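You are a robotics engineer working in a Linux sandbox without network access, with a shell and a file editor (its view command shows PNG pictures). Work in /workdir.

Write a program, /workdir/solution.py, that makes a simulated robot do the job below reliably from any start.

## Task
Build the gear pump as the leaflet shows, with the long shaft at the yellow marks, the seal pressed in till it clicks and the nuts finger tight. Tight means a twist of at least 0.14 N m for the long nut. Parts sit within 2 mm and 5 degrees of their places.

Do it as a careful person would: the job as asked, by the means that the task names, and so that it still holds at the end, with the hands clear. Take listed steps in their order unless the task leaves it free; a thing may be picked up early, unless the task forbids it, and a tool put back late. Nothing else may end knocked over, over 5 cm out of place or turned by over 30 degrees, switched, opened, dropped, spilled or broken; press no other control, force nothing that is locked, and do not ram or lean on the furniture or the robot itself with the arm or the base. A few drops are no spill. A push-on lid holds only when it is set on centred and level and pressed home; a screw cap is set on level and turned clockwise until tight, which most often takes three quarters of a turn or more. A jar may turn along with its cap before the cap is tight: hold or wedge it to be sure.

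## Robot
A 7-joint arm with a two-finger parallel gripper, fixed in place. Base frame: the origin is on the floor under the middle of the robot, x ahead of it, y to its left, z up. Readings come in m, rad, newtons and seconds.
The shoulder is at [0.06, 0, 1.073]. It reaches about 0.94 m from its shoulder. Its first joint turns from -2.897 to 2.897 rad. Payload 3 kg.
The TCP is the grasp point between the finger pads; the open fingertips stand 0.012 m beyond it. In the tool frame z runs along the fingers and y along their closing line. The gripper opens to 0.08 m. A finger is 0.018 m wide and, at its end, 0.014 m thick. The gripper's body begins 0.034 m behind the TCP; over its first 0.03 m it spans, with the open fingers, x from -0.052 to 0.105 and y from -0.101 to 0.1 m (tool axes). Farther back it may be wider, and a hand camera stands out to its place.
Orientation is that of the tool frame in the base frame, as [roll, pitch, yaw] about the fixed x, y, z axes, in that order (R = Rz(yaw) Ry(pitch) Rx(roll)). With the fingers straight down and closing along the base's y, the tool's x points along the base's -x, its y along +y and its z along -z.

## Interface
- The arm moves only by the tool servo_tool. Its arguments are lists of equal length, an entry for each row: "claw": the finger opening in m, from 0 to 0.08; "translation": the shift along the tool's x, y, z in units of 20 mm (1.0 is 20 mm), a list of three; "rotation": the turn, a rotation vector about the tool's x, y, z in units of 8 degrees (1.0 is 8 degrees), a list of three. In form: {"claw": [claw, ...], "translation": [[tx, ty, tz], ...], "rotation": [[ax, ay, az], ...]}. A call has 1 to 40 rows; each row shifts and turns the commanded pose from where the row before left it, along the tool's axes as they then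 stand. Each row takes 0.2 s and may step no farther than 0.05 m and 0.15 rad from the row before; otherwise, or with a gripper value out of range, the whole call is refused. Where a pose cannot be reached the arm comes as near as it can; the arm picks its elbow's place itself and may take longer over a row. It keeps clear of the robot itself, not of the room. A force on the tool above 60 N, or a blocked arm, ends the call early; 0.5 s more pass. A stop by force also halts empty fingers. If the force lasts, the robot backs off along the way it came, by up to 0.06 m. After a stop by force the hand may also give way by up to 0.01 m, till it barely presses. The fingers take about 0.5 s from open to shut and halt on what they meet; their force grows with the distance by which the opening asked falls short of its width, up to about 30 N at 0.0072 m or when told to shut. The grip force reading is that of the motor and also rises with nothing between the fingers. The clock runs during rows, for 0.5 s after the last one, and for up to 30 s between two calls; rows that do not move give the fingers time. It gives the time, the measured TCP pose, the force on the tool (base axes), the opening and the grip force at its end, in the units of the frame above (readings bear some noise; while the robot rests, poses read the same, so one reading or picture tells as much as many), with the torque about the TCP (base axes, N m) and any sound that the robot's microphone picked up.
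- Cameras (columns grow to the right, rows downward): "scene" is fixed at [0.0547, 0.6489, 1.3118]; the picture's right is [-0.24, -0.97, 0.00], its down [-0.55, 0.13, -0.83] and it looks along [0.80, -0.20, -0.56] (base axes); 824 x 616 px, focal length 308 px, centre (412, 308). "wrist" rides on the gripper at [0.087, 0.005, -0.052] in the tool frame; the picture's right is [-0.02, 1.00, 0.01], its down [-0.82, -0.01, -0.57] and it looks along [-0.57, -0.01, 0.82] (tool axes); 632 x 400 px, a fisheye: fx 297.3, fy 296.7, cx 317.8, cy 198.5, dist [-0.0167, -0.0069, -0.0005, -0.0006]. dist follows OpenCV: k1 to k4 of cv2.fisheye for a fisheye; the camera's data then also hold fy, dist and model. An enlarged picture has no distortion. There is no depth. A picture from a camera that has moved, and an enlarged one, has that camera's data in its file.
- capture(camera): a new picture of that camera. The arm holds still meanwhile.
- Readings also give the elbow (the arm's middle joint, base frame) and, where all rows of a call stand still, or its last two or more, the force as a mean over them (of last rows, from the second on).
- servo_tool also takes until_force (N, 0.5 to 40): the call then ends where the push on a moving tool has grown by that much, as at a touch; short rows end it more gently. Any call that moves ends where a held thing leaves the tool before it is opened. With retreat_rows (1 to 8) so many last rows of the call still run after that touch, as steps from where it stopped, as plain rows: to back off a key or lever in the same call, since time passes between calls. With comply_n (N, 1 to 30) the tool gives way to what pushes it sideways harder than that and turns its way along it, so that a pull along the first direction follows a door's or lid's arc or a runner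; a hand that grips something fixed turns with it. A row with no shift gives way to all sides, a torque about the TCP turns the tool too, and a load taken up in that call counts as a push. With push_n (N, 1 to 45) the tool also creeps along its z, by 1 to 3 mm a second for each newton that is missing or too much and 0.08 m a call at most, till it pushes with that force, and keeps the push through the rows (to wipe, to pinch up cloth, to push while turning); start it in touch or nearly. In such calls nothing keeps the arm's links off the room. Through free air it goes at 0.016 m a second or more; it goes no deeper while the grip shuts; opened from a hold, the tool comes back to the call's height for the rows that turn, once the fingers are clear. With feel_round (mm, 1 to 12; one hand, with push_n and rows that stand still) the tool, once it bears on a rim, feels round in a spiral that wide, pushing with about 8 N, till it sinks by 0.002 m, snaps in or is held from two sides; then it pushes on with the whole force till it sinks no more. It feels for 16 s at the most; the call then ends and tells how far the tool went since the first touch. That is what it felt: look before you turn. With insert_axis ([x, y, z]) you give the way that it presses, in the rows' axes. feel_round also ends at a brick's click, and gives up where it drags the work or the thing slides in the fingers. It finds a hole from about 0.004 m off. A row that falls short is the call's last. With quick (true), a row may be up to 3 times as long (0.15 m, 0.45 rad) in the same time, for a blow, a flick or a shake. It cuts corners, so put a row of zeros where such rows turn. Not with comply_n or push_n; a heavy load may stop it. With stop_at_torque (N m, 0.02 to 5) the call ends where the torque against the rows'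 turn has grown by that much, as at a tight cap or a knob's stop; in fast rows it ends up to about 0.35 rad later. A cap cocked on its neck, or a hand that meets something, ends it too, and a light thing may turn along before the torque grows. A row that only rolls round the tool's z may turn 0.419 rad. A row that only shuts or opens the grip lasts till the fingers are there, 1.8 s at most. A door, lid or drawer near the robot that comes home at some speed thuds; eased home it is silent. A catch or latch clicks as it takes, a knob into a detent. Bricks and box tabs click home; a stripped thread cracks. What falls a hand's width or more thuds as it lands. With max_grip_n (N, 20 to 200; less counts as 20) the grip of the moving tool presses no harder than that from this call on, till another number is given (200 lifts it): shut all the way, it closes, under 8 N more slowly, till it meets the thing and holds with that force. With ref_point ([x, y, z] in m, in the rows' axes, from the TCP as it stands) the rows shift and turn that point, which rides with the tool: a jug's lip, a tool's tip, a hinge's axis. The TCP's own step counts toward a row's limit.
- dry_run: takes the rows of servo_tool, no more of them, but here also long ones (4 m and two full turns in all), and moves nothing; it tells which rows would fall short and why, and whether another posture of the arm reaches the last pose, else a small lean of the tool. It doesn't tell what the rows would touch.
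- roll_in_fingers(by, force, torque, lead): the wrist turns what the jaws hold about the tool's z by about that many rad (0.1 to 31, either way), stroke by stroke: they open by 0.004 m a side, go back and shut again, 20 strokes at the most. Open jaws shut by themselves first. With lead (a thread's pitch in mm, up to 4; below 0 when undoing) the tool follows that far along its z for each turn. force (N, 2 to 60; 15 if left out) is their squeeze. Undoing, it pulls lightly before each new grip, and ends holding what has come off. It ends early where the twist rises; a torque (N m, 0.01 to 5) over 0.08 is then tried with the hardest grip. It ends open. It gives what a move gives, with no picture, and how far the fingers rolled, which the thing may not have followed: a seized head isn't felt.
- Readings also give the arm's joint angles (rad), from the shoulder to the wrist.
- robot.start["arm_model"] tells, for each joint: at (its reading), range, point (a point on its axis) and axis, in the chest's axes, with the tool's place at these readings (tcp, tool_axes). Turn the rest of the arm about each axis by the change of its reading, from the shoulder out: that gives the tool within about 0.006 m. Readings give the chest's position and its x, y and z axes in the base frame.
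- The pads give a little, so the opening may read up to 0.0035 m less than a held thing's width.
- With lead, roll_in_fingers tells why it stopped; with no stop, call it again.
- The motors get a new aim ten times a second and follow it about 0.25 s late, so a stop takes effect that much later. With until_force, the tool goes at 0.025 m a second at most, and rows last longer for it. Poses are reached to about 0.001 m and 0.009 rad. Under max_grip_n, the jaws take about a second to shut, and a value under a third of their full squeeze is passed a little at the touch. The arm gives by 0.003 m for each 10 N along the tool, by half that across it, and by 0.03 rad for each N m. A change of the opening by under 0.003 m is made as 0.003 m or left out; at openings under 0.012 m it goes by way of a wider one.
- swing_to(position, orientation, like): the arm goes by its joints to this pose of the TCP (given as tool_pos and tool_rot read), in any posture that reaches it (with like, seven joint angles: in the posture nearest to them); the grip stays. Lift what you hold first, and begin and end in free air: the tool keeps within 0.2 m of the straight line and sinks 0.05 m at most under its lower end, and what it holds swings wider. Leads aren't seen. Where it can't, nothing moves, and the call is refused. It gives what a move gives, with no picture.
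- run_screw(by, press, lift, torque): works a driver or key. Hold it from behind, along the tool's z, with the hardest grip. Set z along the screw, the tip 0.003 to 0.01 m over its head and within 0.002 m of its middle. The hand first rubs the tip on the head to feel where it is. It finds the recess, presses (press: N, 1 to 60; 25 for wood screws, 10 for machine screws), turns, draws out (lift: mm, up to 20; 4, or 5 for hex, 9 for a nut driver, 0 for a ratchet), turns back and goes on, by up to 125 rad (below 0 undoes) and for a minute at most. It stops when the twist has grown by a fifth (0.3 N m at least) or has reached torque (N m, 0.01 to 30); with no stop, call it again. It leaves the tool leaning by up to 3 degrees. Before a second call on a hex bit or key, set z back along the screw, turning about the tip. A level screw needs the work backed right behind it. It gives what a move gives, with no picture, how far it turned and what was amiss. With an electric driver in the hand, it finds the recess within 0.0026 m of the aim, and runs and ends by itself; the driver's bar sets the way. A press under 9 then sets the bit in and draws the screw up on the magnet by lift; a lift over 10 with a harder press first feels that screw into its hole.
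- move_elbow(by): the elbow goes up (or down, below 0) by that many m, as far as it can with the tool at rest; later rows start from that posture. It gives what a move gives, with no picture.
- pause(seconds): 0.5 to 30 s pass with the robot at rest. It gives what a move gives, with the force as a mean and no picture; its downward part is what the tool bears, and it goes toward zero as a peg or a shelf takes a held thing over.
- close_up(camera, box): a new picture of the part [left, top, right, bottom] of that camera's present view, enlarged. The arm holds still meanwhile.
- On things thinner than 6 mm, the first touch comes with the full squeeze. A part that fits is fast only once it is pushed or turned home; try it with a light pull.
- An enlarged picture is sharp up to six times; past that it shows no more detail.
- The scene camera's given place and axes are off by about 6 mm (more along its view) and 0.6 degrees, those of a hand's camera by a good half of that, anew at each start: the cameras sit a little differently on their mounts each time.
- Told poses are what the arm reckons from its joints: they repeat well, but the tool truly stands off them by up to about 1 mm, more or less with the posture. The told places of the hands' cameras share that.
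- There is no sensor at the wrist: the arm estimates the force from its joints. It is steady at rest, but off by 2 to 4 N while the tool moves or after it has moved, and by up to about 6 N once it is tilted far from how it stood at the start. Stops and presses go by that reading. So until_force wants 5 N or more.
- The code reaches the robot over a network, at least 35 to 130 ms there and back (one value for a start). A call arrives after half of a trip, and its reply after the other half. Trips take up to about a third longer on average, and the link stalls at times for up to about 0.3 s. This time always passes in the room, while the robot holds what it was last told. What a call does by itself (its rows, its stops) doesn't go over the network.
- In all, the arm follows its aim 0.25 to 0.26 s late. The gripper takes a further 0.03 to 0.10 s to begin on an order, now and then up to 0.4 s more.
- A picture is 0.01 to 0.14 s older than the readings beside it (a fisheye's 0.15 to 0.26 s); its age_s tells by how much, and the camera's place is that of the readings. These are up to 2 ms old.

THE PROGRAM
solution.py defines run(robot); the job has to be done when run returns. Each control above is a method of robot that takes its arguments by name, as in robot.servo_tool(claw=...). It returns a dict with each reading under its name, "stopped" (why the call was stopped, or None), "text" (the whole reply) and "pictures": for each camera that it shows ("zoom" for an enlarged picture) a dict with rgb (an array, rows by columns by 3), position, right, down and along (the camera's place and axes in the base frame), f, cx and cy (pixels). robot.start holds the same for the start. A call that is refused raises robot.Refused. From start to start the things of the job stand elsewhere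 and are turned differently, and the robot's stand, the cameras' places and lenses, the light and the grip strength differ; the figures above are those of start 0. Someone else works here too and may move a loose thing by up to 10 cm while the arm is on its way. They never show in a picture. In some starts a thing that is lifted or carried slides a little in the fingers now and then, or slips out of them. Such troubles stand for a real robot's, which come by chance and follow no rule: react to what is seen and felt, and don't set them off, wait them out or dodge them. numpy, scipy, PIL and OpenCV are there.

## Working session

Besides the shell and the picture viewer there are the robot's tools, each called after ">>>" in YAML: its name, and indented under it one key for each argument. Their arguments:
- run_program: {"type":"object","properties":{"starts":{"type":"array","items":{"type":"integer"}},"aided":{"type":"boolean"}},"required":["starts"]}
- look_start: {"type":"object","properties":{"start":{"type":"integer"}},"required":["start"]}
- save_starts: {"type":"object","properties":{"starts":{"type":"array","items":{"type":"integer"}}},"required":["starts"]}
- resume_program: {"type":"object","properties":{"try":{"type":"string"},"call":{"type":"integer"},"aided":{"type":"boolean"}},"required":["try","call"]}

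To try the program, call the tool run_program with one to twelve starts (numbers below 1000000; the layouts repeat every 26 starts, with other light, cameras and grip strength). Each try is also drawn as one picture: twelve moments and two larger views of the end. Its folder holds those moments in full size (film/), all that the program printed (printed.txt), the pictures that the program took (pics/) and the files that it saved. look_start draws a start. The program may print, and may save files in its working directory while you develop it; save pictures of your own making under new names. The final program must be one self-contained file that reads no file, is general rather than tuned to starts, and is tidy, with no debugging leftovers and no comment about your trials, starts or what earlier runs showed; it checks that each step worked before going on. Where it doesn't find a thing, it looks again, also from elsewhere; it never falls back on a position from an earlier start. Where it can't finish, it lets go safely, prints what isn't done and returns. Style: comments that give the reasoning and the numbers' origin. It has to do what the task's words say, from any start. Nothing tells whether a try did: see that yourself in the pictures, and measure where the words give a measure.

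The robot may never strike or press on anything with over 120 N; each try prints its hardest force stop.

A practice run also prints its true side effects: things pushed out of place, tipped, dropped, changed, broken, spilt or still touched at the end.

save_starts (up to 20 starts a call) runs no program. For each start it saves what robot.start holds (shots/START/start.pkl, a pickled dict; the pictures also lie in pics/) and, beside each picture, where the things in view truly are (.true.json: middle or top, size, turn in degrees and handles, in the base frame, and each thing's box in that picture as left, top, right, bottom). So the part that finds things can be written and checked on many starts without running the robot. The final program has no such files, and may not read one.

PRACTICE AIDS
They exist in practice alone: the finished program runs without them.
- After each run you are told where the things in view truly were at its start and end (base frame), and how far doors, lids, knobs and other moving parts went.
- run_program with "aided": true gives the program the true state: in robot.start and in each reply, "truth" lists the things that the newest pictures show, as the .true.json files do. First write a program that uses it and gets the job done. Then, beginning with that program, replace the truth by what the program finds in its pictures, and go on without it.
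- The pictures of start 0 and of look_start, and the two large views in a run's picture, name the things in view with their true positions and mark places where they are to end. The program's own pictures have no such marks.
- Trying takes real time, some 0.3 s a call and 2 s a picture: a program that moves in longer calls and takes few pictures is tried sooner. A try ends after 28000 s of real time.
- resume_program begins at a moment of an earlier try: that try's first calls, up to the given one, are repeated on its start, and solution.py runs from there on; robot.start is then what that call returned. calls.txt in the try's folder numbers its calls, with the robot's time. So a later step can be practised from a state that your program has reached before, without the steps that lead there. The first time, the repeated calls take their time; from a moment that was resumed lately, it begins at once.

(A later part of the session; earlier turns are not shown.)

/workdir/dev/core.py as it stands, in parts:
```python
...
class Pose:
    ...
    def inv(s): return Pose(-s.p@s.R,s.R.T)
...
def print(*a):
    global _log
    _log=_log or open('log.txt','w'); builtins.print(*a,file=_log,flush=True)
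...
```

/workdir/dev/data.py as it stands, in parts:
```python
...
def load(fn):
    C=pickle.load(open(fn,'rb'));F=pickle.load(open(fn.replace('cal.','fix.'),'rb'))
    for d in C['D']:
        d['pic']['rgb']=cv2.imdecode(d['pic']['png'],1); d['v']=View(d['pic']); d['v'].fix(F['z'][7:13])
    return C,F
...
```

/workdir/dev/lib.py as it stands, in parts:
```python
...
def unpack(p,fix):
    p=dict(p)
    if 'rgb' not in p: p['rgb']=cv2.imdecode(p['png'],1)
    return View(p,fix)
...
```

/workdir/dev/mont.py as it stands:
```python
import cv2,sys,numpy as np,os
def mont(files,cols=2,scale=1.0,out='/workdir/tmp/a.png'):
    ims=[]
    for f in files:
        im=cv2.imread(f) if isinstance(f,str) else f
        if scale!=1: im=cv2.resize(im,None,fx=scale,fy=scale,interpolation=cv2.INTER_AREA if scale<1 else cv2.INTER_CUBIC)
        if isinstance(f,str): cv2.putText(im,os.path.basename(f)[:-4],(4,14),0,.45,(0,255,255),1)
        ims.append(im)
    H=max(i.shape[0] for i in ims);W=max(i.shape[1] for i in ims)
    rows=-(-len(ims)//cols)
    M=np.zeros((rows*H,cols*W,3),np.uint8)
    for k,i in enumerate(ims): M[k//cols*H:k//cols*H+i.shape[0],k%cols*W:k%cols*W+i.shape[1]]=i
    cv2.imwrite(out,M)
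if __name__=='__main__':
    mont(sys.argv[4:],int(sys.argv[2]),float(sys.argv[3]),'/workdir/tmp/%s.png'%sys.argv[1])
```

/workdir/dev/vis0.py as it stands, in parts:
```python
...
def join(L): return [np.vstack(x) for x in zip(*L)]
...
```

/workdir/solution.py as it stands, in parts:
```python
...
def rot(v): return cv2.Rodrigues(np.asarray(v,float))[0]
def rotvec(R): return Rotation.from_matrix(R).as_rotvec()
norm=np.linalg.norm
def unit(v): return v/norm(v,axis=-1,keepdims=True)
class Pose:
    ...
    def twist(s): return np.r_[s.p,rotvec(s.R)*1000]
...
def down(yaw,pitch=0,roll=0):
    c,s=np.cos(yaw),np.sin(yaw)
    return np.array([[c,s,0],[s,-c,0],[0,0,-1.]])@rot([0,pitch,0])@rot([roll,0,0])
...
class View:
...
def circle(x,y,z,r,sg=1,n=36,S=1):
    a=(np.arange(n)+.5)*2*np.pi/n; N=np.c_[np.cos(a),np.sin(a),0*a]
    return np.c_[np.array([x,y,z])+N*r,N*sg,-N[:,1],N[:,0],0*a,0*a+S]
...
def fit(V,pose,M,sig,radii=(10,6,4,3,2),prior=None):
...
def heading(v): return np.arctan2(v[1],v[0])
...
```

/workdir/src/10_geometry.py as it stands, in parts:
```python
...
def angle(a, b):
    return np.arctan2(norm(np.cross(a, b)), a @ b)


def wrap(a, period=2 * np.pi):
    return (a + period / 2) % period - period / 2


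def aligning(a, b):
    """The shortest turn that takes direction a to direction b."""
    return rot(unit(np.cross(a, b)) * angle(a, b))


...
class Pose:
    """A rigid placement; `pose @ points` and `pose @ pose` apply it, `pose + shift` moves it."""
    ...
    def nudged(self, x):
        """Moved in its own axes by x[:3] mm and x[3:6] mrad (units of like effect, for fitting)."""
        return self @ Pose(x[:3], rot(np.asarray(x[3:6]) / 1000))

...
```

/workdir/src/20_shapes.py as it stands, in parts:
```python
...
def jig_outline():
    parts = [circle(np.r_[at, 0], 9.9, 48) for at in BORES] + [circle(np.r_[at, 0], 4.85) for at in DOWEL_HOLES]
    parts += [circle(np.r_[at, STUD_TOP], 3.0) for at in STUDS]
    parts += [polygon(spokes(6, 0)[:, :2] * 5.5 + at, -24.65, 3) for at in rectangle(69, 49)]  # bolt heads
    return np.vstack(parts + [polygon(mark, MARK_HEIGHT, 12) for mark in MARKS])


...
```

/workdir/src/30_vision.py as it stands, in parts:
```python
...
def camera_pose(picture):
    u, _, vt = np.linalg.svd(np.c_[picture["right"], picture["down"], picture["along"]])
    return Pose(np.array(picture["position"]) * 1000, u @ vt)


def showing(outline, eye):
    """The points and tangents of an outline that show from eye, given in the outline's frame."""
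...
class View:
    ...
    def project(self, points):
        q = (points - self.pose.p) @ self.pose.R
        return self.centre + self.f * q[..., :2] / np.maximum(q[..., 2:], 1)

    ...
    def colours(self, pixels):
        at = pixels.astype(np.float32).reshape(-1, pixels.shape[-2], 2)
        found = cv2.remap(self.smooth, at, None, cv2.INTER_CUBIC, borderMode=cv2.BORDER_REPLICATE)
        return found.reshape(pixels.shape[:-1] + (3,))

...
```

View /workdir/tmp/a.png

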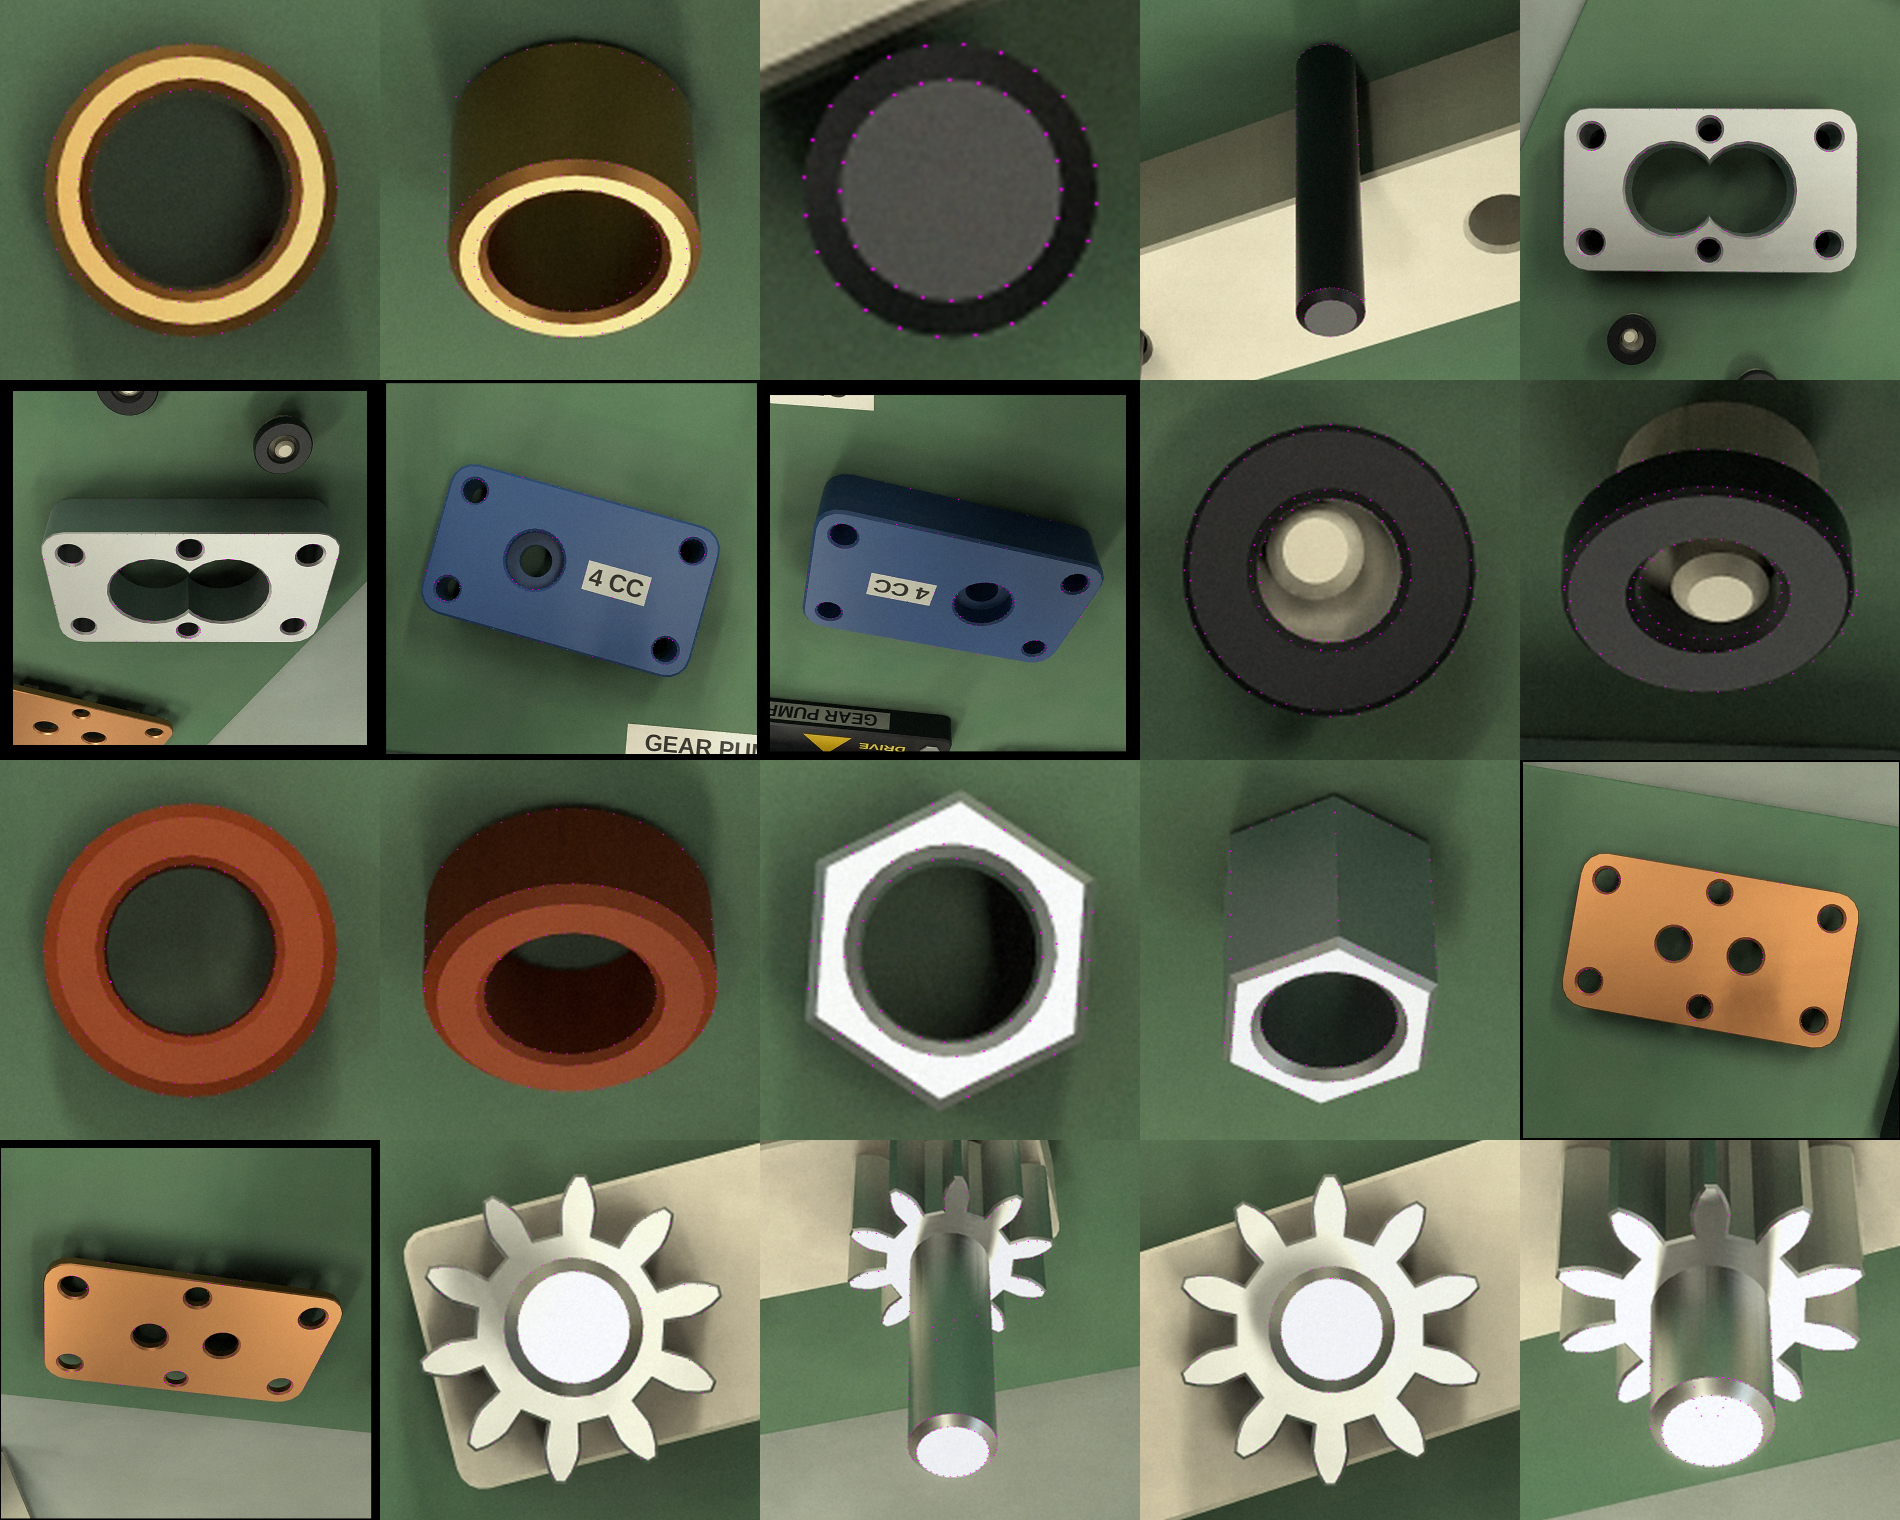

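```bash
cd /workdir && cat > tmp/m.py <<'E'
import sys; sys.path.insert(0,'dev')
from lib import *
C=pickle.load(open('runs/010_start0/cal.pkl','rb'))
D=[d for d in C['D'] if d['tag']=='hand']; ims=[]
def ortho(d,ax,depth,h,zc,fix):
    v=unpack(d,fix); T=Pose().nudged(d['tool']); print(T.inv()@v.pose.p)
    k=np.linspace(-h,h,801); U,W=np.meshgrid(k,k+zc)
    P=np.stack([U,U*0+depth,W] if ax==0 else [U*0+depth,U,W],-1)
    im=v.colours(v.project(T@P)).clip(0,255).astype(np.uint8)[...,::-1].copy()
    for g in range(-h,h+1,10):
        i=int((g+h)/2/h*800); im[:,i][::(1 if g==0 else 5)]=(0,0,255); im[i][::(1 if g+zc==0 else 5)]=(0,0,255)
    return im
fix=np.r_[0.,0,0,0,0,0]
mont([ortho(D[5],1,9,30,-10,fix),ortho(D[2],0,0,110,-40,fix),ortho(D[0],1,-52,110,-40,fix),ortho(D[4],1,16,110,-40,fix)],2,1,'tmp/a.png')
E
python3 tmp/m.py | sed 's/np.float64//g'
```

```text
[423.66 -12.18 -20.33]
[ -12.53 -423.76  -20.45]
[-423.74   13.59  -19.61]
[423.66 -12.18 -20.33]
```

View /workdir/tmp/a.png

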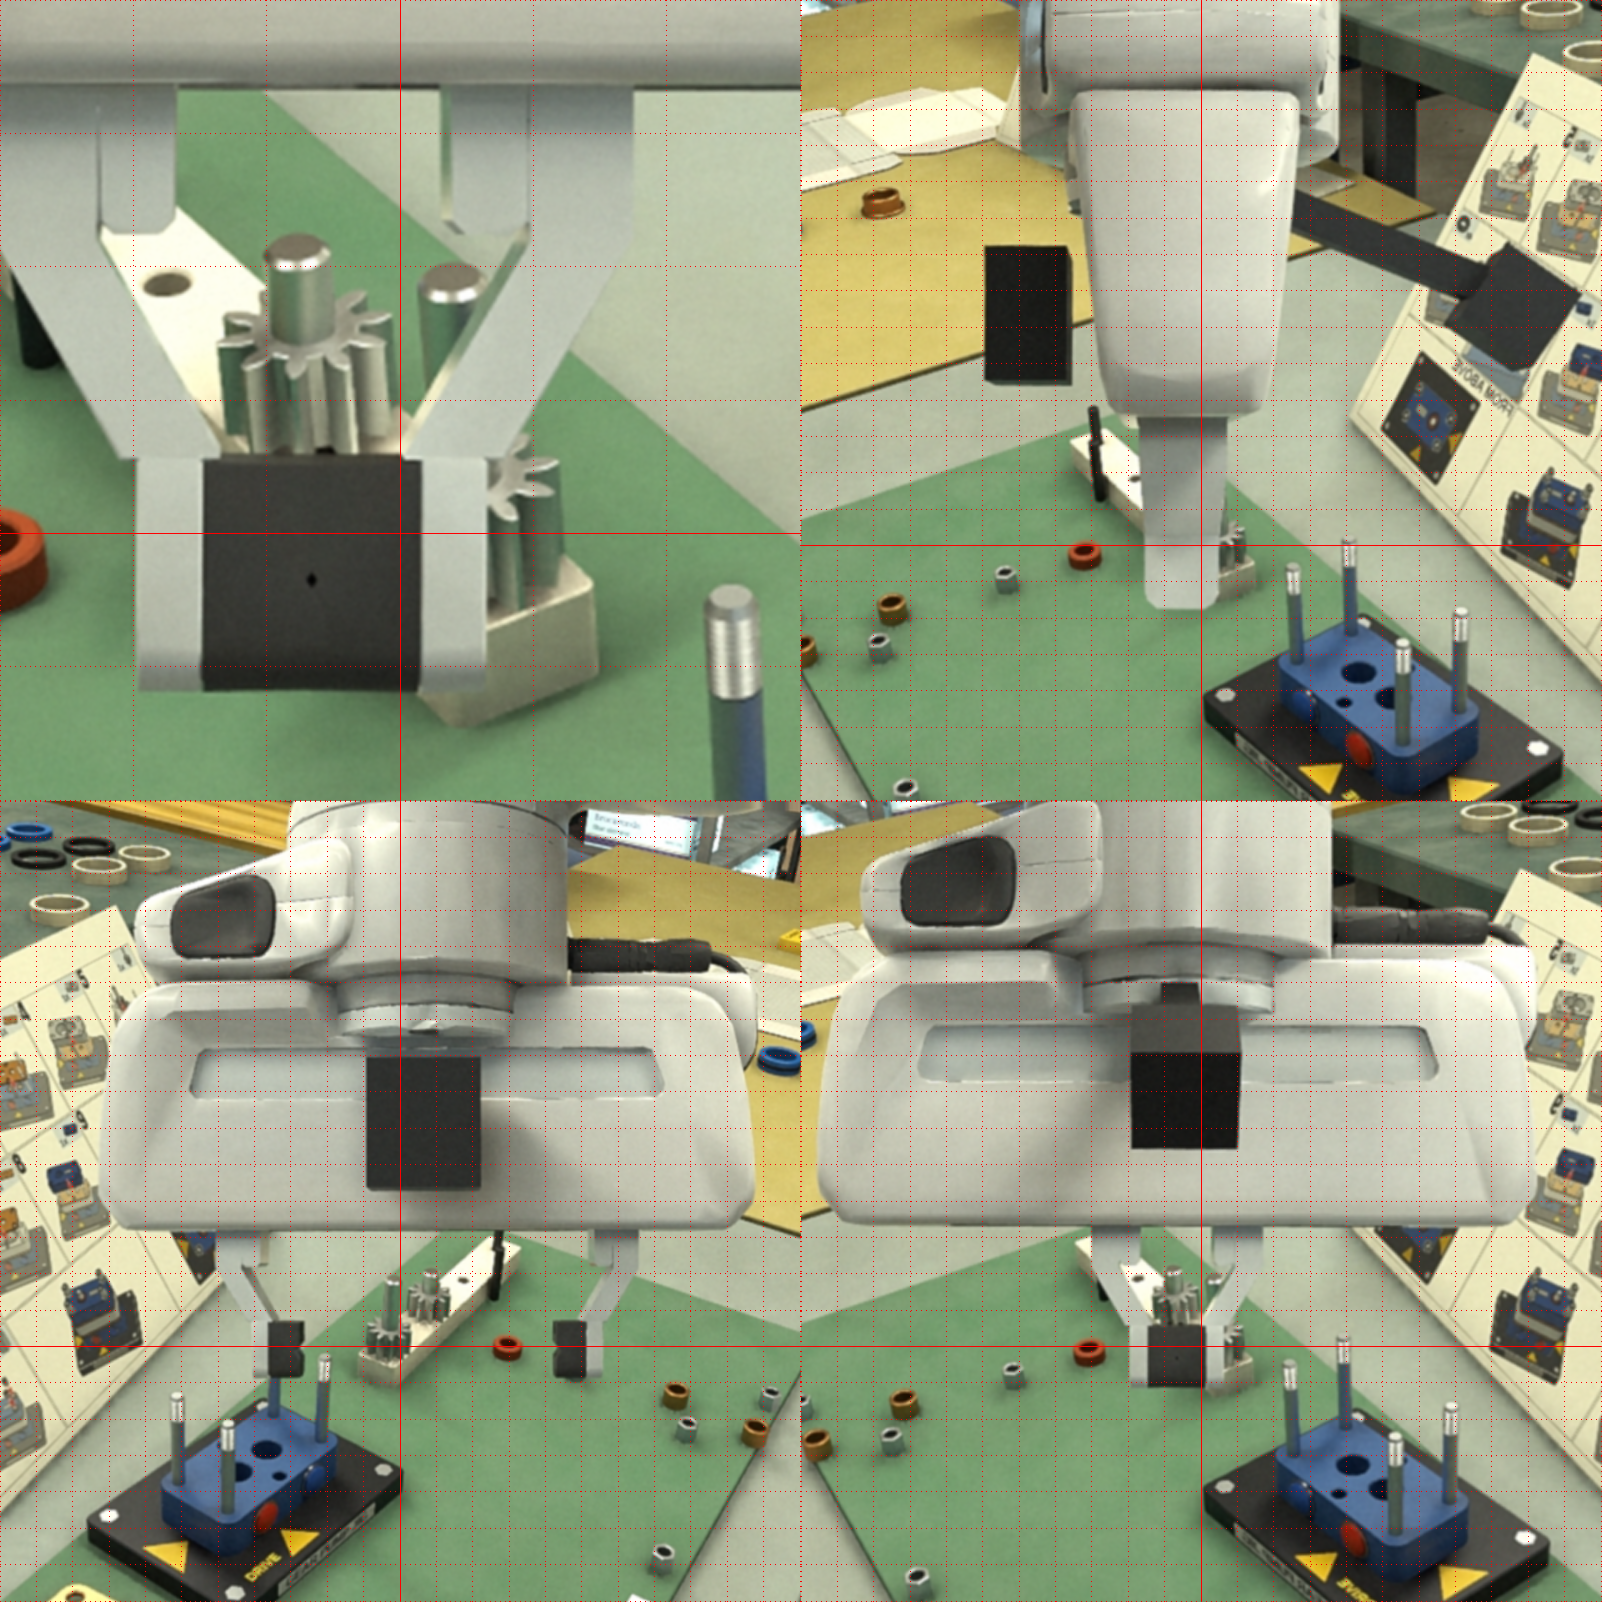

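```bash
cd /workdir
cat > src/40_arm.py <<'E'

# ------------------------------------------------------------------ the arm


class Trouble(Exception):
    """A step did not work; the message says what was seen or felt."""


class Arm:
    """The robot's controls in millimetres and whole poses."""

    def __init__(self, robot, start):
        self.robot = robot
        self.note(start)
        self.aim, self.claw = self.pose, min(80.0, self.width)
        self.lens = start["pictures"]["wrist"]
        self.mount = self.pose.inv() @ camera_pose(self.lens)
        self.correction = np.zeros(6)  # of the hand camera's told place, found by calibration
        model, chest = start["arm_model"], np.array(start["chest position"])
        self.home, self.limits, self.axes = (np.array(model[key]) for key in ("at", "range", "axis"))
        self.pivots = (np.array(model["point"]) + chest) * 1000
        self.tool_at_home = Pose((np.array(model["tcp"]) + chest) * 1000, np.array(model["tool_axes"]).T)
        self.shoulder = self.pivots[0]

    def note(self, reply):
        self.reply = reply
        self.pose = Pose(np.array(reply["tool_pos"]) * 1000, Rotation.from_euler("xyz", reply["tool_rot"]).as_matrix())
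        self.joints = np.array(reply["joint angles"])
        self.width = reply["grip_width"] * 1000
        self.force, self.moment = np.array(reply["contact_force"]), np.array(reply["moment"])
        return reply

    def kinematics(self, joints):
        """The tool's pose and the Jacobian, with lengths in units of 300 mm to weigh like angles."""
        link, axes, pivots = Pose(), [], []
        for axis, pivot, turn in zip(self.axes, self.pivots, joints - self.home):
            axes.append(link.R @ axis)
            pivots.append(link @ pivot)
            R = link.R @ rot(axis * turn)
            link = Pose(pivots[-1] - R @ pivot, R)
        tool = link @ self.tool_at_home
        return tool, np.c_[np.cross(axes, tool.p - pivots) / 300, axes].T

    def posture(self, pose):
        """Joint angles that reach the pose with the elbow upright, or None."""
        bearing = heading(pose.p - self.shoulder)
        middle = self.limits[6].mean()
        roll = wrap(bearing + np.pi / 2 - heading(pose.R[:, 1]) - middle) + middle
        joints, free = np.array([bearing, 0.5, 0, 1.7, 0, 0.9, roll]), [0, 1, 3, 4, 5, 6]
        for _ in range(20):
            tool, jacobian = self.kinematics(joints)
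            error = np.r_[(pose.p - tool.p) / 300, rotvec(pose.R @ tool.R.T)]
            if norm(error) < 1e-3:
                # The elbow is straight at 0.47 rad; near there the arm cannot follow small moves.
                within = (joints > self.limits[:, 0] + 0.1) & (joints < self.limits[:, 1] - 0.1)
                return joints if within.all() and joints[3] > 0.68 else None
            slopes = jacobian[:, free]
            step = np.linalg.solve(slopes.T @ slopes + 1e-4 * np.eye(6), slopes.T @ error)
            joints[free] += step / max(1, abs(step).max() / 0.4)
        return None

    def swing(self, pose):
        """By the joints, for long ways through free air: unlike rows, this keeps the elbow from drifting."""
        joints = self.posture(pose)
        if joints is None:
            raise Trouble("a pose is out of reach")
        angles = Rotation.from_matrix(pose.R).as_euler("xyz")
        self.note(self.robot.swing_to(position=(pose.p / 1000).tolist(), orientation=angles.tolist(), like=joints.tolist()))
        self.aim = self.pose if self.reply["stopped"] else pose
        return self.reply["stopped"]

    def move(self, pose, step=20.0, turn=0.12, claw=None, rest=0, **options):
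        """In a straight line, by rows of step mm and turn rad; returns why it stopped early, or None."""
        self.claw = self.claw if claw is None else float(np.clip(claw, 0, 80))
        shift, spin = pose.p - self.aim.p, rotvec(self.aim.R.T @ pose.R)
        n = int(np.clip(np.ceil(max(norm(shift) / step, norm(spin) / turn)), 1, 40 - rest))
        shifts = [(shift @ self.aim.R @ rot(spin * i / n) / n / 20).tolist() for i in range(n)]
        still = [[0, 0, 0]] * rest
        self.note(self.robot.servo_tool(claw=[self.claw / 1000] * (n + rest), translation=shifts + still,
                                        rotation=[(spin / n / np.radians(8)).tolist()] * n + still, **options))
        # Rows add to the commanded pose, which a stop or a yielding call resets to the measured one.
        yielded = self.reply["stopped"] or "push_n" in options or "comply_n" in options
        self.aim = self.pose if yielded else pose
        return self.reply["stopped"]

    def jaws(self, opening, **options):
        self.move(self.aim, claw=opening, rest=3, **options)

    def rest(self, seconds=1.0):
        """The arm creeps for about a second after a move, and a picture is up to 0.26 s old."""
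        self.note(self.robot.pause(seconds=seconds))

    def zoom(self, point, radius):
        """An enlarged picture from the hand camera of what lies within radius of the point."""
        lens = self.lens
        ray = (self.pose @ self.mount.nudged(self.correction)).inv() @ point
        off = angle(ray, Z)
        bent = off * (1 + np.dot(lens["dist"], off ** np.array([2, 4, 6, 8])))
        size = np.array([632, 400])
        half = np.clip(lens["f"] * np.arctan(radius / norm(ray)), size[0] / 12, size[1] / 2)  # sharp up to 6 times
        centre = (np.array([lens["cx"], lens["cy"]]) + lens["f"] * bent * unit(ray[:2])).clip(half, size - half)
        reply = self.robot.close_up(camera="wrist", box=np.r_[centre - half, centre + half].astype(int).tolist())
        return View(reply["pictures"]["zoom"], self.correction)

E
cat > dev/exp.py <<'E'

import pickle,builtins,time
np.set_printoptions(precision=2,suppress=True,linewidth=200,legacy='1.25')
Pose.__repr__=lambda s:str(s.twist())
_log=open('log.txt','w')
def print(*a): builtins.print(*a,file=_log,flush=True)
NAMES={'journal bush':'bush','dowel pin':'dowel','gear housing':'housing','pump front cover':'cover','thick washer':'washer','shaft seal':'seal','long nut':'nut','side plate':'side plate','drive gear':'drive gear','idler gear':'idler gear'}
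HEIGHT={'bush':13.5,'dowel':48,'housing':20,'cover':22,'washer':4,'seal':10,'nut':14,'side plate':4,'drive gear':76,'idler gear':53.6}
def extra(o):
    return ' | '.join(l for l in o['text'].split('\n') if l.split(':')[0] not in ('t','tool_pos','tool_rot','contact_force','moment','grip_width','gripper_force','joint angles','elbow','chest position','chest axes'))[:700]
_n=[0]
def save(v,items,name):
    im=np.ascontiguousarray(v.rgb[...,::-1])
    for pose,M in items:
        P,T=showing(M,pose.inv()@v.pose.p)
        for u in v.project(pose@P): cv2.circle(im,tuple(int(a) for a in (u*16).clip(-9999,99999)),12,(255,0,255),-1,cv2.LINE_AA,4)
    _n[0]+=1; cv2.imwrite('d%03d_%s.jpg'%(_n[0],name.replace(' ','_')),im)
class Exp:
    def __init__(s,robot):
        C=pickle.load(open('/workdir/runs/010_start0/cal.pkl','rb'))
        a=s.a=Arm(robot,C['start']); a.correction=C['fix']
        a.note(robot.pause(seconds=.5)); a.aim=a.pose; a.claw=min(80,a.width)
        s.J=Pose().nudged(C['J']); s.yaw=heading(s.J.R[:,0]); s.T={}
        for t in C['T']: s.T.setdefault(NAMES[t['name']],[]).append(Pose(np.array(t['centre'])*1000,rot(Z*np.radians(t['yaw']))))
    def say(s,tag):
        a=s.a; print(tag,'t',a.reply['t'],'J',s.J.inv()@a.pose.p,'err',(a.aim.inv()@a.pose),'F',a.force@s.J.R,'M',a.moment@s.J.R,'w %.1f'%a.width,a.reply['gripper_force'],extra(a.reply))
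    def over(s,pose,z=150):
        a=s.a; h=s.J.p[2]+z
        if a.aim.p[2]<h-5: a.move(a.aim+Z*(h-a.aim.p[2]))
        a.swing(pose+Z*(h-pose.p[2]))
    def exact(s,pose,n=2,**kw):
        a=s.a; a.move(pose,rest=3,**kw)
        for i in range(n):
            e=a.pose.inv()@pose
            if norm(e.p)<.15 and norm(rotvec(e.R))<.003: break
            a.move(a.aim@e,rest=3)
        print('   exact',pose.inv()@a.pose)
    def see(s,kind,P,sp=(2,2,2,5,5,60),name=''):
        v=s.a.zoom(P.p,max(25,HEIGHT[kind]*.7) if kind not in('cover','housing','side plate') else 70); Q,q=fit([v],P,OUTLINES[kind],sp)
        print('see',kind,name,P.inv()@Q,'inJ',s.J.inv()@Q,round(q,2)); save(v,[(Q,OUTLINES[kind])],kind+name); return Q
    def jig(s):
        v=s.a.zoom(s.J.p,90); Q,q=fit([v],s.J,jig_outline(),(.5,.5,.5,2,2,2)); print('jig',s.J.inv()@Q,round(q,2)); save(v,[(Q,jig_outline())],'jig'); return Q
    def pick(s,kind,P,R,dz,opening,**kw):
        a=s.a; G=Pose(P.p+Z*dz,R); s.over(G); a.move(G+Z*30,claw=opening,rest=5)
        P=s.see(kind,P,(1,1,.3,5,5,30)); G=Pose(P.p+Z*dz,R)
        s.exact(G,step=8); s.say('at'); a.jaws(0,**kw); s.say('shut'); a.rest(.5)
        H=a.pose.inv()@s.see(kind,P,(1,1,1,30,30,30),'shut'); print('hand',H.p,H.axis)
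        a.move(a.aim+Z*30,step=8,rest=4); s.say('up')
        H=a.pose.inv()@s.see(kind,a.pose@H,(1,1,1,30,30,30),'held'); print('hand',H.p,H.axis); return H
E
cat > dev/mk.sh <<'E'
#!/bin/bash
cd /workdir; cat src/[1-4]*.py dev/exp.py - > solution.py
E
chmod +x dev/mk.sh; dev/mk.sh <<'E'
def run(robot):
    e=Exp(robot); a=e.a; J=e.J
    for i,(P,b) in enumerate(zip(e.T['bush'],BORES)):
        R=down(e.yaw+(0 if i==0 else np.pi),.12)
        H=e.pick('bush',P,R,12,30)
        seat=J@Pose((*b,6.75)); Rt=aligning(R@H.axis,J.axis)@R
        G=Pose(seat.p-Rt@H.p,Rt); e.over(G); a.move(G+Z*10,step=10,rest=5); e.say('hover')
        H=a.pose.inv()@e.see('bush',a.pose@H,(.5,.5,.5,20,20,1),'hover'); print('hand',H.p,H.axis)
        Jl=e.jig(); G=Pose(Jl@(*b,6.75)-Rt@H.p,Rt)
        e.exact(G+Z*2+J.R[:,1]*i*1.0)
        for k in range(4): a.move(a.aim+Z*-2,rest=2); e.say('in')
        a.jaws(24); e.say('open'); a.rest()
        e.see('bush',seat+Z*-13.5,(.3,.3,5,5,5,1),'placed')
        a.move(a.aim+Z*20); a.jaws(0)
        a.move(Pose(J@(*b,24),down(e.yaw+(0 if i==0 else np.pi),.1)),rest=2); e.say('above')
        a.move(a.aim+Z*-15,step=1,until_force=15); e.say('press')
        a.move(a.aim+Z*30,claw=40,rest=5)
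        e.see('bush',seat+Z*-13.5,(.3,.3,3,5,5,1),'pressed')
        a.move(a.aim+Z*60)
E
```

```text
(no output)
```

>>> resume_program:
  try: "010_start0"
  call: 3
  aided: true

```text
start 0: the program ran to its end; ended at 101 s after 68 calls; force stops 0; side effects: none; picture: runs/011_start0/film.png
truly, at the start (base frame, m): drive gear middle [0.784, 0.354, 0.79], turned -50.0 degrees; idler gear middle [0.821, 0.31, 0.779], turned -50.0 degrees; journal bush middle [0.694, 0.168, 0.757], turned -76.0 degrees; dowel pin middle [0.853, 0.239, 0.774], turned 159.0 degrees; side plate middle [0.572, 0.617, 0.76], turned -50.0 degrees; journal bush middle [0.642, 0.135, 0.757], turned -178.0 degrees; dowel pin middle [0.895, 0.221, 0.774], turned 91.0 degrees; side plate middle [0.483, 0.725, 0.76], turned -50.0 degrees; gear housing middle [0.374, 0.648, 0.76], turned -27.0 degrees; pump front cover middle [0.493, 0.434, 0.761], turned -61.0 degrees; thick washer middle [0.324, 0.611, 0.76], turned 121.0 degrees; thick washer middle [0.357, 0.572, 0.76], turned -68.0 degrees; thick washer middle [0.39, 0.533, 0.76], turned -56.0 degrees; thick washer middle [0.424, 0.493, 0.76], turned 108.0 degrees; shaft seal middle [0.782, 0.26, 0.755], turned 153.0 degrees; long nut middle [0.55, 0.26, 0.757], turned 144.0 degrees
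truly, at the end (base frame, m): drive gear middle [0.784, 0.354, 0.79], turned -50.0 degrees; idler gear middle [0.821, 0.31, 0.779], turned -50.0 degrees; journal bush middle [0.666, 0.485, 0.785], turned -76.0 degrees; dowel pin middle [0.853, 0.239, 0.774], turned 159.0 degrees; side plate middle [0.572, 0.617, 0.76], turned -50.0 degrees; journal bush middle [0.683, 0.465, 0.785], turned -178.0 degrees; dowel pin middle [0.895, 0.221, 0.774], turned 91.0 degrees; side plate middle [0.483, 0.725, 0.76], turned -50.0 degrees; gear housing middle [0.374, 0.648, 0.76], turned -27.0 degrees; pump front cover middle [0.493, 0.434, 0.761], turned -61.0 degrees; thick washer middle [0.324, 0.611, 0.76], turned 121.0 degrees; thick washer middle [0.357, 0.572, 0.76], turned -68.0 degrees; thick washer middle [0.39, 0.533, 0.76], turned -56.0 degrees; thick washer middle [0.424, 0.493, 0.76], turned 108.0 degrees; shaft seal middle [0.782, 0.26, 0.755], turned 153.0 degrees; long nut middle [0.55, 0.26, 0.757], turned 144.0 degrees
```

```bash
cd /workdir && cat runs/011_start0/log.txt; python3 dev/mont.py a 5 .55 runs/011_start0/d0*.jpg
```

```text
see bush  [ 0.58  0.52 -0.16  2.82 -3.83 -8.02] inJ [ 249.42 -180.84  -35.48    0.3    -3.52 -454.42] 0.69
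   exact [-0.05 -0.49  0.13 -3.59 -5.   -0.05]
at t 16.0 J [ 249.41 -180.33  -23.62] err [ 0.31 -0.3   0.55 -0.15 -1.   -2.13] F [ 0.13 -0.63  0.4 ] M [ 0.05 -0.05  0.02] w 29.6 0.0 mean force: [-0.27, -0.62, 0.47] | joints allow a turn about the tool's z of: [4.538, -2.269]
shut t 17.6 J [ 249.41 -180.33  -23.62] err [ 0.31 -0.3   0.55  0.08 -0.99 -4.12] F [ 0.21 -0.69  0.4 ] M [ 0.06 -0.05  0.02] w 16.8 29.9 mean force: [-0.31, -0.64, 0.46] | joints allow a turn about the tool's z of: [4.538, -2.269]
see bush shut [-0.29  0.51  0.03  2.94 -4.62  2.98] inJ [ 249.39 -180.25  -35.45    2.13   -8.72 -451.44] 0.52
hand [-1.36 -0.14 11.75] [ 0.1   0.01 -0.99]
up t 20.9 J [ 249.25 -180.52    6.58] err [ 0.14 -0.07  0.33 -0.15 -1.   -2.13] F [-0.78 -0.01 -1.5 ] M [-0.1  -0.12 -0.09] w 16.8 29.8 mean force: [-0.49, 0.47, -1.61] | joints allow a turn about the tool's z of: [4.538, -2.269]
see bush held [-0.12  0.14  0.   -0.14  0.48  2.05] inJ [ 249.19 -180.27   -5.25    2.08   -8.23 -451.39] 0.48
hand [-1.4  -0.31 11.75] [ 0.11  0.01 -0.99]
hover t 29.6 J [-13.71  -0.47  28.36] err [-0.4   0.23  0.18  1.03  1.41  1.39] F [-0.27 -0.17  0.  ] M [-0.04 -0.07 -0.01] w 16.8 30.0 mean force: [-0.43, 0.18, 0.16] | joints allow a turn about the tool's z of: [3.84, -2.269]
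see bush hover [ 0.39 -0.32  0.17 -4.54 -0.67  0.  ] inJ [ -13.65   -0.66   16.7    -3.14   -0.76 -452.3 ] 0.57
hand [-1.18  0.15 11.6 ] [ 0.11  0.   -0.99]
jig [-0.07 -0.31 -0.4   0.1   0.08  0.09] 0.49
   exact [-0.64  0.29 -0.41 -1.23 -1.56 -5.58]
in t 35.0 J [-14.19  -0.1   18.26] err [-0.33  0.84 -0.16  0.83  1.25 -2.8 ] F [ 0.   -0.78  0.5 ] M [ 0.04 -0.06 -0.01] w 16.8 29.9 mean force: [-0.65, -0.37, 0.35] | joints allow a turn about the tool's z of: [3.84, -2.269]
in t 36.2 J [-13.56   0.03  17.06] err [ 0.38  0.72 -0.89  0.83  1.25 -2.8 ] F [ 1.05 -1.25  2.9 ] M [ 0.   -0.08 -0.02] w 16.8 30.3 mean force: [-0.42, -1.49, 2.73] | joints allow a turn about the tool's z of: [3.84, -2.269]
in t 37.3 J [-13.47  -0.18  13.46] err [ 0.3   0.91  0.71 -0.17  1.25 -2.8 ] F [ 0.2  -0.55  0.8 ] M [-0.03 -0.13  0.04] w 16.6 30.2 mean force: [-0.27, -0.93, 1.21] | joints allow a turn about the tool's z of: [3.84, -2.269]
in t 38.5 J [-13.42   0.04  12.86] err [ 0.5   0.7  -0.68  2.83 -0.75 -2.81] F [ 0.2  -1.33  3.4 ] M [-0.03 -0.08  0.03] w 16.6 29.3 mean force: [-0.78, -1.16, 2.66] | joints allow a turn about the tool's z of: [3.84, -2.269]
open t 40.0 J [-13.58   0.16  12.86] err [ 0.34  0.57 -0.7   4.83 -0.75 -2.81] F [ 0.12 -1.26  3.6 ] M [ 0.03 -0.09 -0.01] w 23.5 0.1 mean force: [-0.86, -0.88, 3.63] | joints allow a turn about the tool's z of: [3.84, -2.269]
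see bush placed [-0.28 -0.41 -0.85 -0.86 -3.89 -0.01] inJ [-13.8   -0.43  -7.6   -0.86  -3.89  -0.01] 0.62
above t 45.2 J [-14.02  -0.22  23.66] err [-0.56  0.22  0.29 -0.59  0.   -0.05] F [ 0.09 -0.98  0.7 ] M [ 0.03 -0.03  0.04] w 0.0 23.5 mean force: [-0.69, -0.64, 0.65] | joints allow a turn about the tool's z of: [3.84, -2.269]
press t 48.7 J [-13.38  -0.39  13.06] err [ 0.53  0.37 -4.02 -0.59  0.   -0.05] F [ 0.14 -2.82  8.4 ] M [-0.06  0.04  0.13] w 0.0 23.6 joints allow a turn about the tool's z of: [3.84, -2.269]
see bush pressed [-0.46 -0.42 -1.11 -2.48 -3.38  0.  ] inJ [-13.98  -0.44  -7.86  -2.48  -3.38   0.  ] 0.66
see bush  [ 0.1   0.16  0.07 -1.5  -2.26 -3.44] inJ [  241.06  -242.34   -35.15    -5.44    -0.42 -2230.08] 0.54
   exact [ 0.38 -0.41 -0.69  0.65 -1.   -0.45]
at t 65.3 J [ 240.77 -242.73  -22.42] err [ 0.76  0.2  -0.09  0.76 -1.   -1.35] F [ 0.26 -0.47  0.7 ] M [-0.01 -0.08  0.01] w 30.0 0.1 mean force: [-0.24, -0.46, 0.74] | joints allow a turn about the tool's z of: [1.571, -5.236]
shut t 66.8 J [ 240.77 -242.73  -22.52] err [ 0.75  0.2   0.01  0.76 -0.   -1.35] F [ 0.18 -0.41  0.7 ] M [-0.02 -0.09  0.01] w 16.8 29.7 mean force: [-0.21, -0.45, 0.73] | joints allow a turn about the tool's z of: [1.571, -5.236]
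see bush shut [ 0.61  0.07  0.12 -5.31 -0.27  0.86] inJ [  240.74  -242.87   -35.02    -8.64     5.35 -2229.22] 0.4
hand [-1.47 -0.12 12.41] [ 0.11 -0.   -0.99]
up t 70.2 J [ 241.42 -242.42    7.38] err [ 0.13  0.47  0.04 -0.43 -1.   -1.35] F [ 0.94 -1.68  1.1 ] M [ 0.02 -0.01  0.02] w 16.8 29.8 mean force: [-0.72, -1.62, 1.22] | joints allow a turn about the tool's z of: [1.571, -5.236]
see bush held [-0.22  0.13 -0.04  2.21 -1.72 -0.56] inJ [  241.63  -242.46    -5.17    -9.35     1.94 -2229.77] 0.4
hand [-1.71 -0.03 12.43] [ 0.11  0.   -0.99]
hover t 79.1 J [12.9  -0.14 29.62] err [ 0.35 -0.17 -0.29  2.72  1.45  1.82] F [ 0.03 -0.28  2.7 ] M [ 0.02 -0.18  0.01] w 16.8 29.7 mean force: [-0.12, -0.12, 2.76] | joints allow a turn about the tool's z of: [0.698, -5.411]
see bush hover [-0.3  -0.02  0.13 -1.31  0.07 -0.01] inJ [   13.35     0.05    17.21    -3.84    -0.95 -2231.68] 0.45
hand [-1.87  0.22 12.29] [ 0.11  0.   -0.99]
jig [-0.11 -0.05  0.04  0.09 -0.93 -0.19] 0.47
   exact [-0.08 -0.43 -0.01  2.62  1.46 -6.13]
in t 84.6 J [13.06  0.21 19.22] err [ 0.33  0.29 -0.48  2.06 -2.64 -2.5 ] F [ 0.3  -0.89  2.4 ] M [ 0.02 -0.11  0.07] w 16.8 29.6 mean force: [-0.4, -0.81, 2.27] | joints allow a turn about the tool's z of: [0.698, -5.411]
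in t 85.7 J [12.84  0.26 17.92] err [ 0.63  0.34 -1.15  2.06 -2.64 -2.5 ] F [ 0.3  -2.31  5.  ] M [ 0.05 -0.1   0.07] w 16.8 30.9 mean force: [-1.7, -1.81, 4.67] | joints allow a turn about the tool's z of: [0.698, -5.411]
in t 86.9 J [12.7   0.25 17.82] err [ 0.99  0.34 -3.02  1.06 -2.64 -2.51] F [-0.02 -4.11  8.21] M [ 0.03 -0.12  0.07] w 16.8 30.1 mean force: [-3.13, -2.63, 8.19] | joints allow a turn about the tool's z of: [0.698, -5.411]
in t 88.0 J [12.63  0.17 13.22] err [ 0.75  0.25 -0.43  2.06 -2.64 -2.5 ] F [ 0.2  -1.33  0.9 ] M [ 0.14 -0.09  0.03] w 16.8 30.2 mean force: [-1.02, -1.42, 1.25] | joints allow a turn about the tool's z of: [0.698, -5.411]
open t 89.6 J [12.7   0.24 13.32] err [ 0.7   0.33 -0.53  2.06 -2.64 -2.5 ] F [ 0.06 -1.34  0.9 ] M [ 0.16 -0.09  0.03] w 23.7 0.1 mean force: [-0.88, -0.89, 1.0] | joints allow a turn about the tool's z of: [0.698, -5.411]
see bush placed [ 0.1   0.05 -0.79  1.24  1.75  0.  ] inJ [13.59  0.03 -7.54  1.24  1.75  0.  ] 0.5
above t 94.7 J [12.72  0.12 24.72] err [ 0.85  0.12 -0.64 -0.66  1.    2.53] F [0.26 0.31 0.3 ] M [-0.03 -0.04  0.04] w 0.0 23.7 mean force: [0.52, 0.01, 0.51] | joints allow a turn about the tool's z of: [0.698, -5.411]
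press t 98.2 J [12.94  0.69 12.82] err [ 0.93  0.71 -3.75 -0.66  1.    2.53] F [-0.53 -2.53  6.6 ] M [-0.04 -0.16  0.19] w 0.0 23.2 joints allow a turn about the tool's z of: [0.698, -5.411]
see bush pressed [-0.09  0.22 -1.17  1.86 -2.51  0.  ] inJ [13.39  0.2  -7.92  1.86 -2.51  0.  ] 0.63
```

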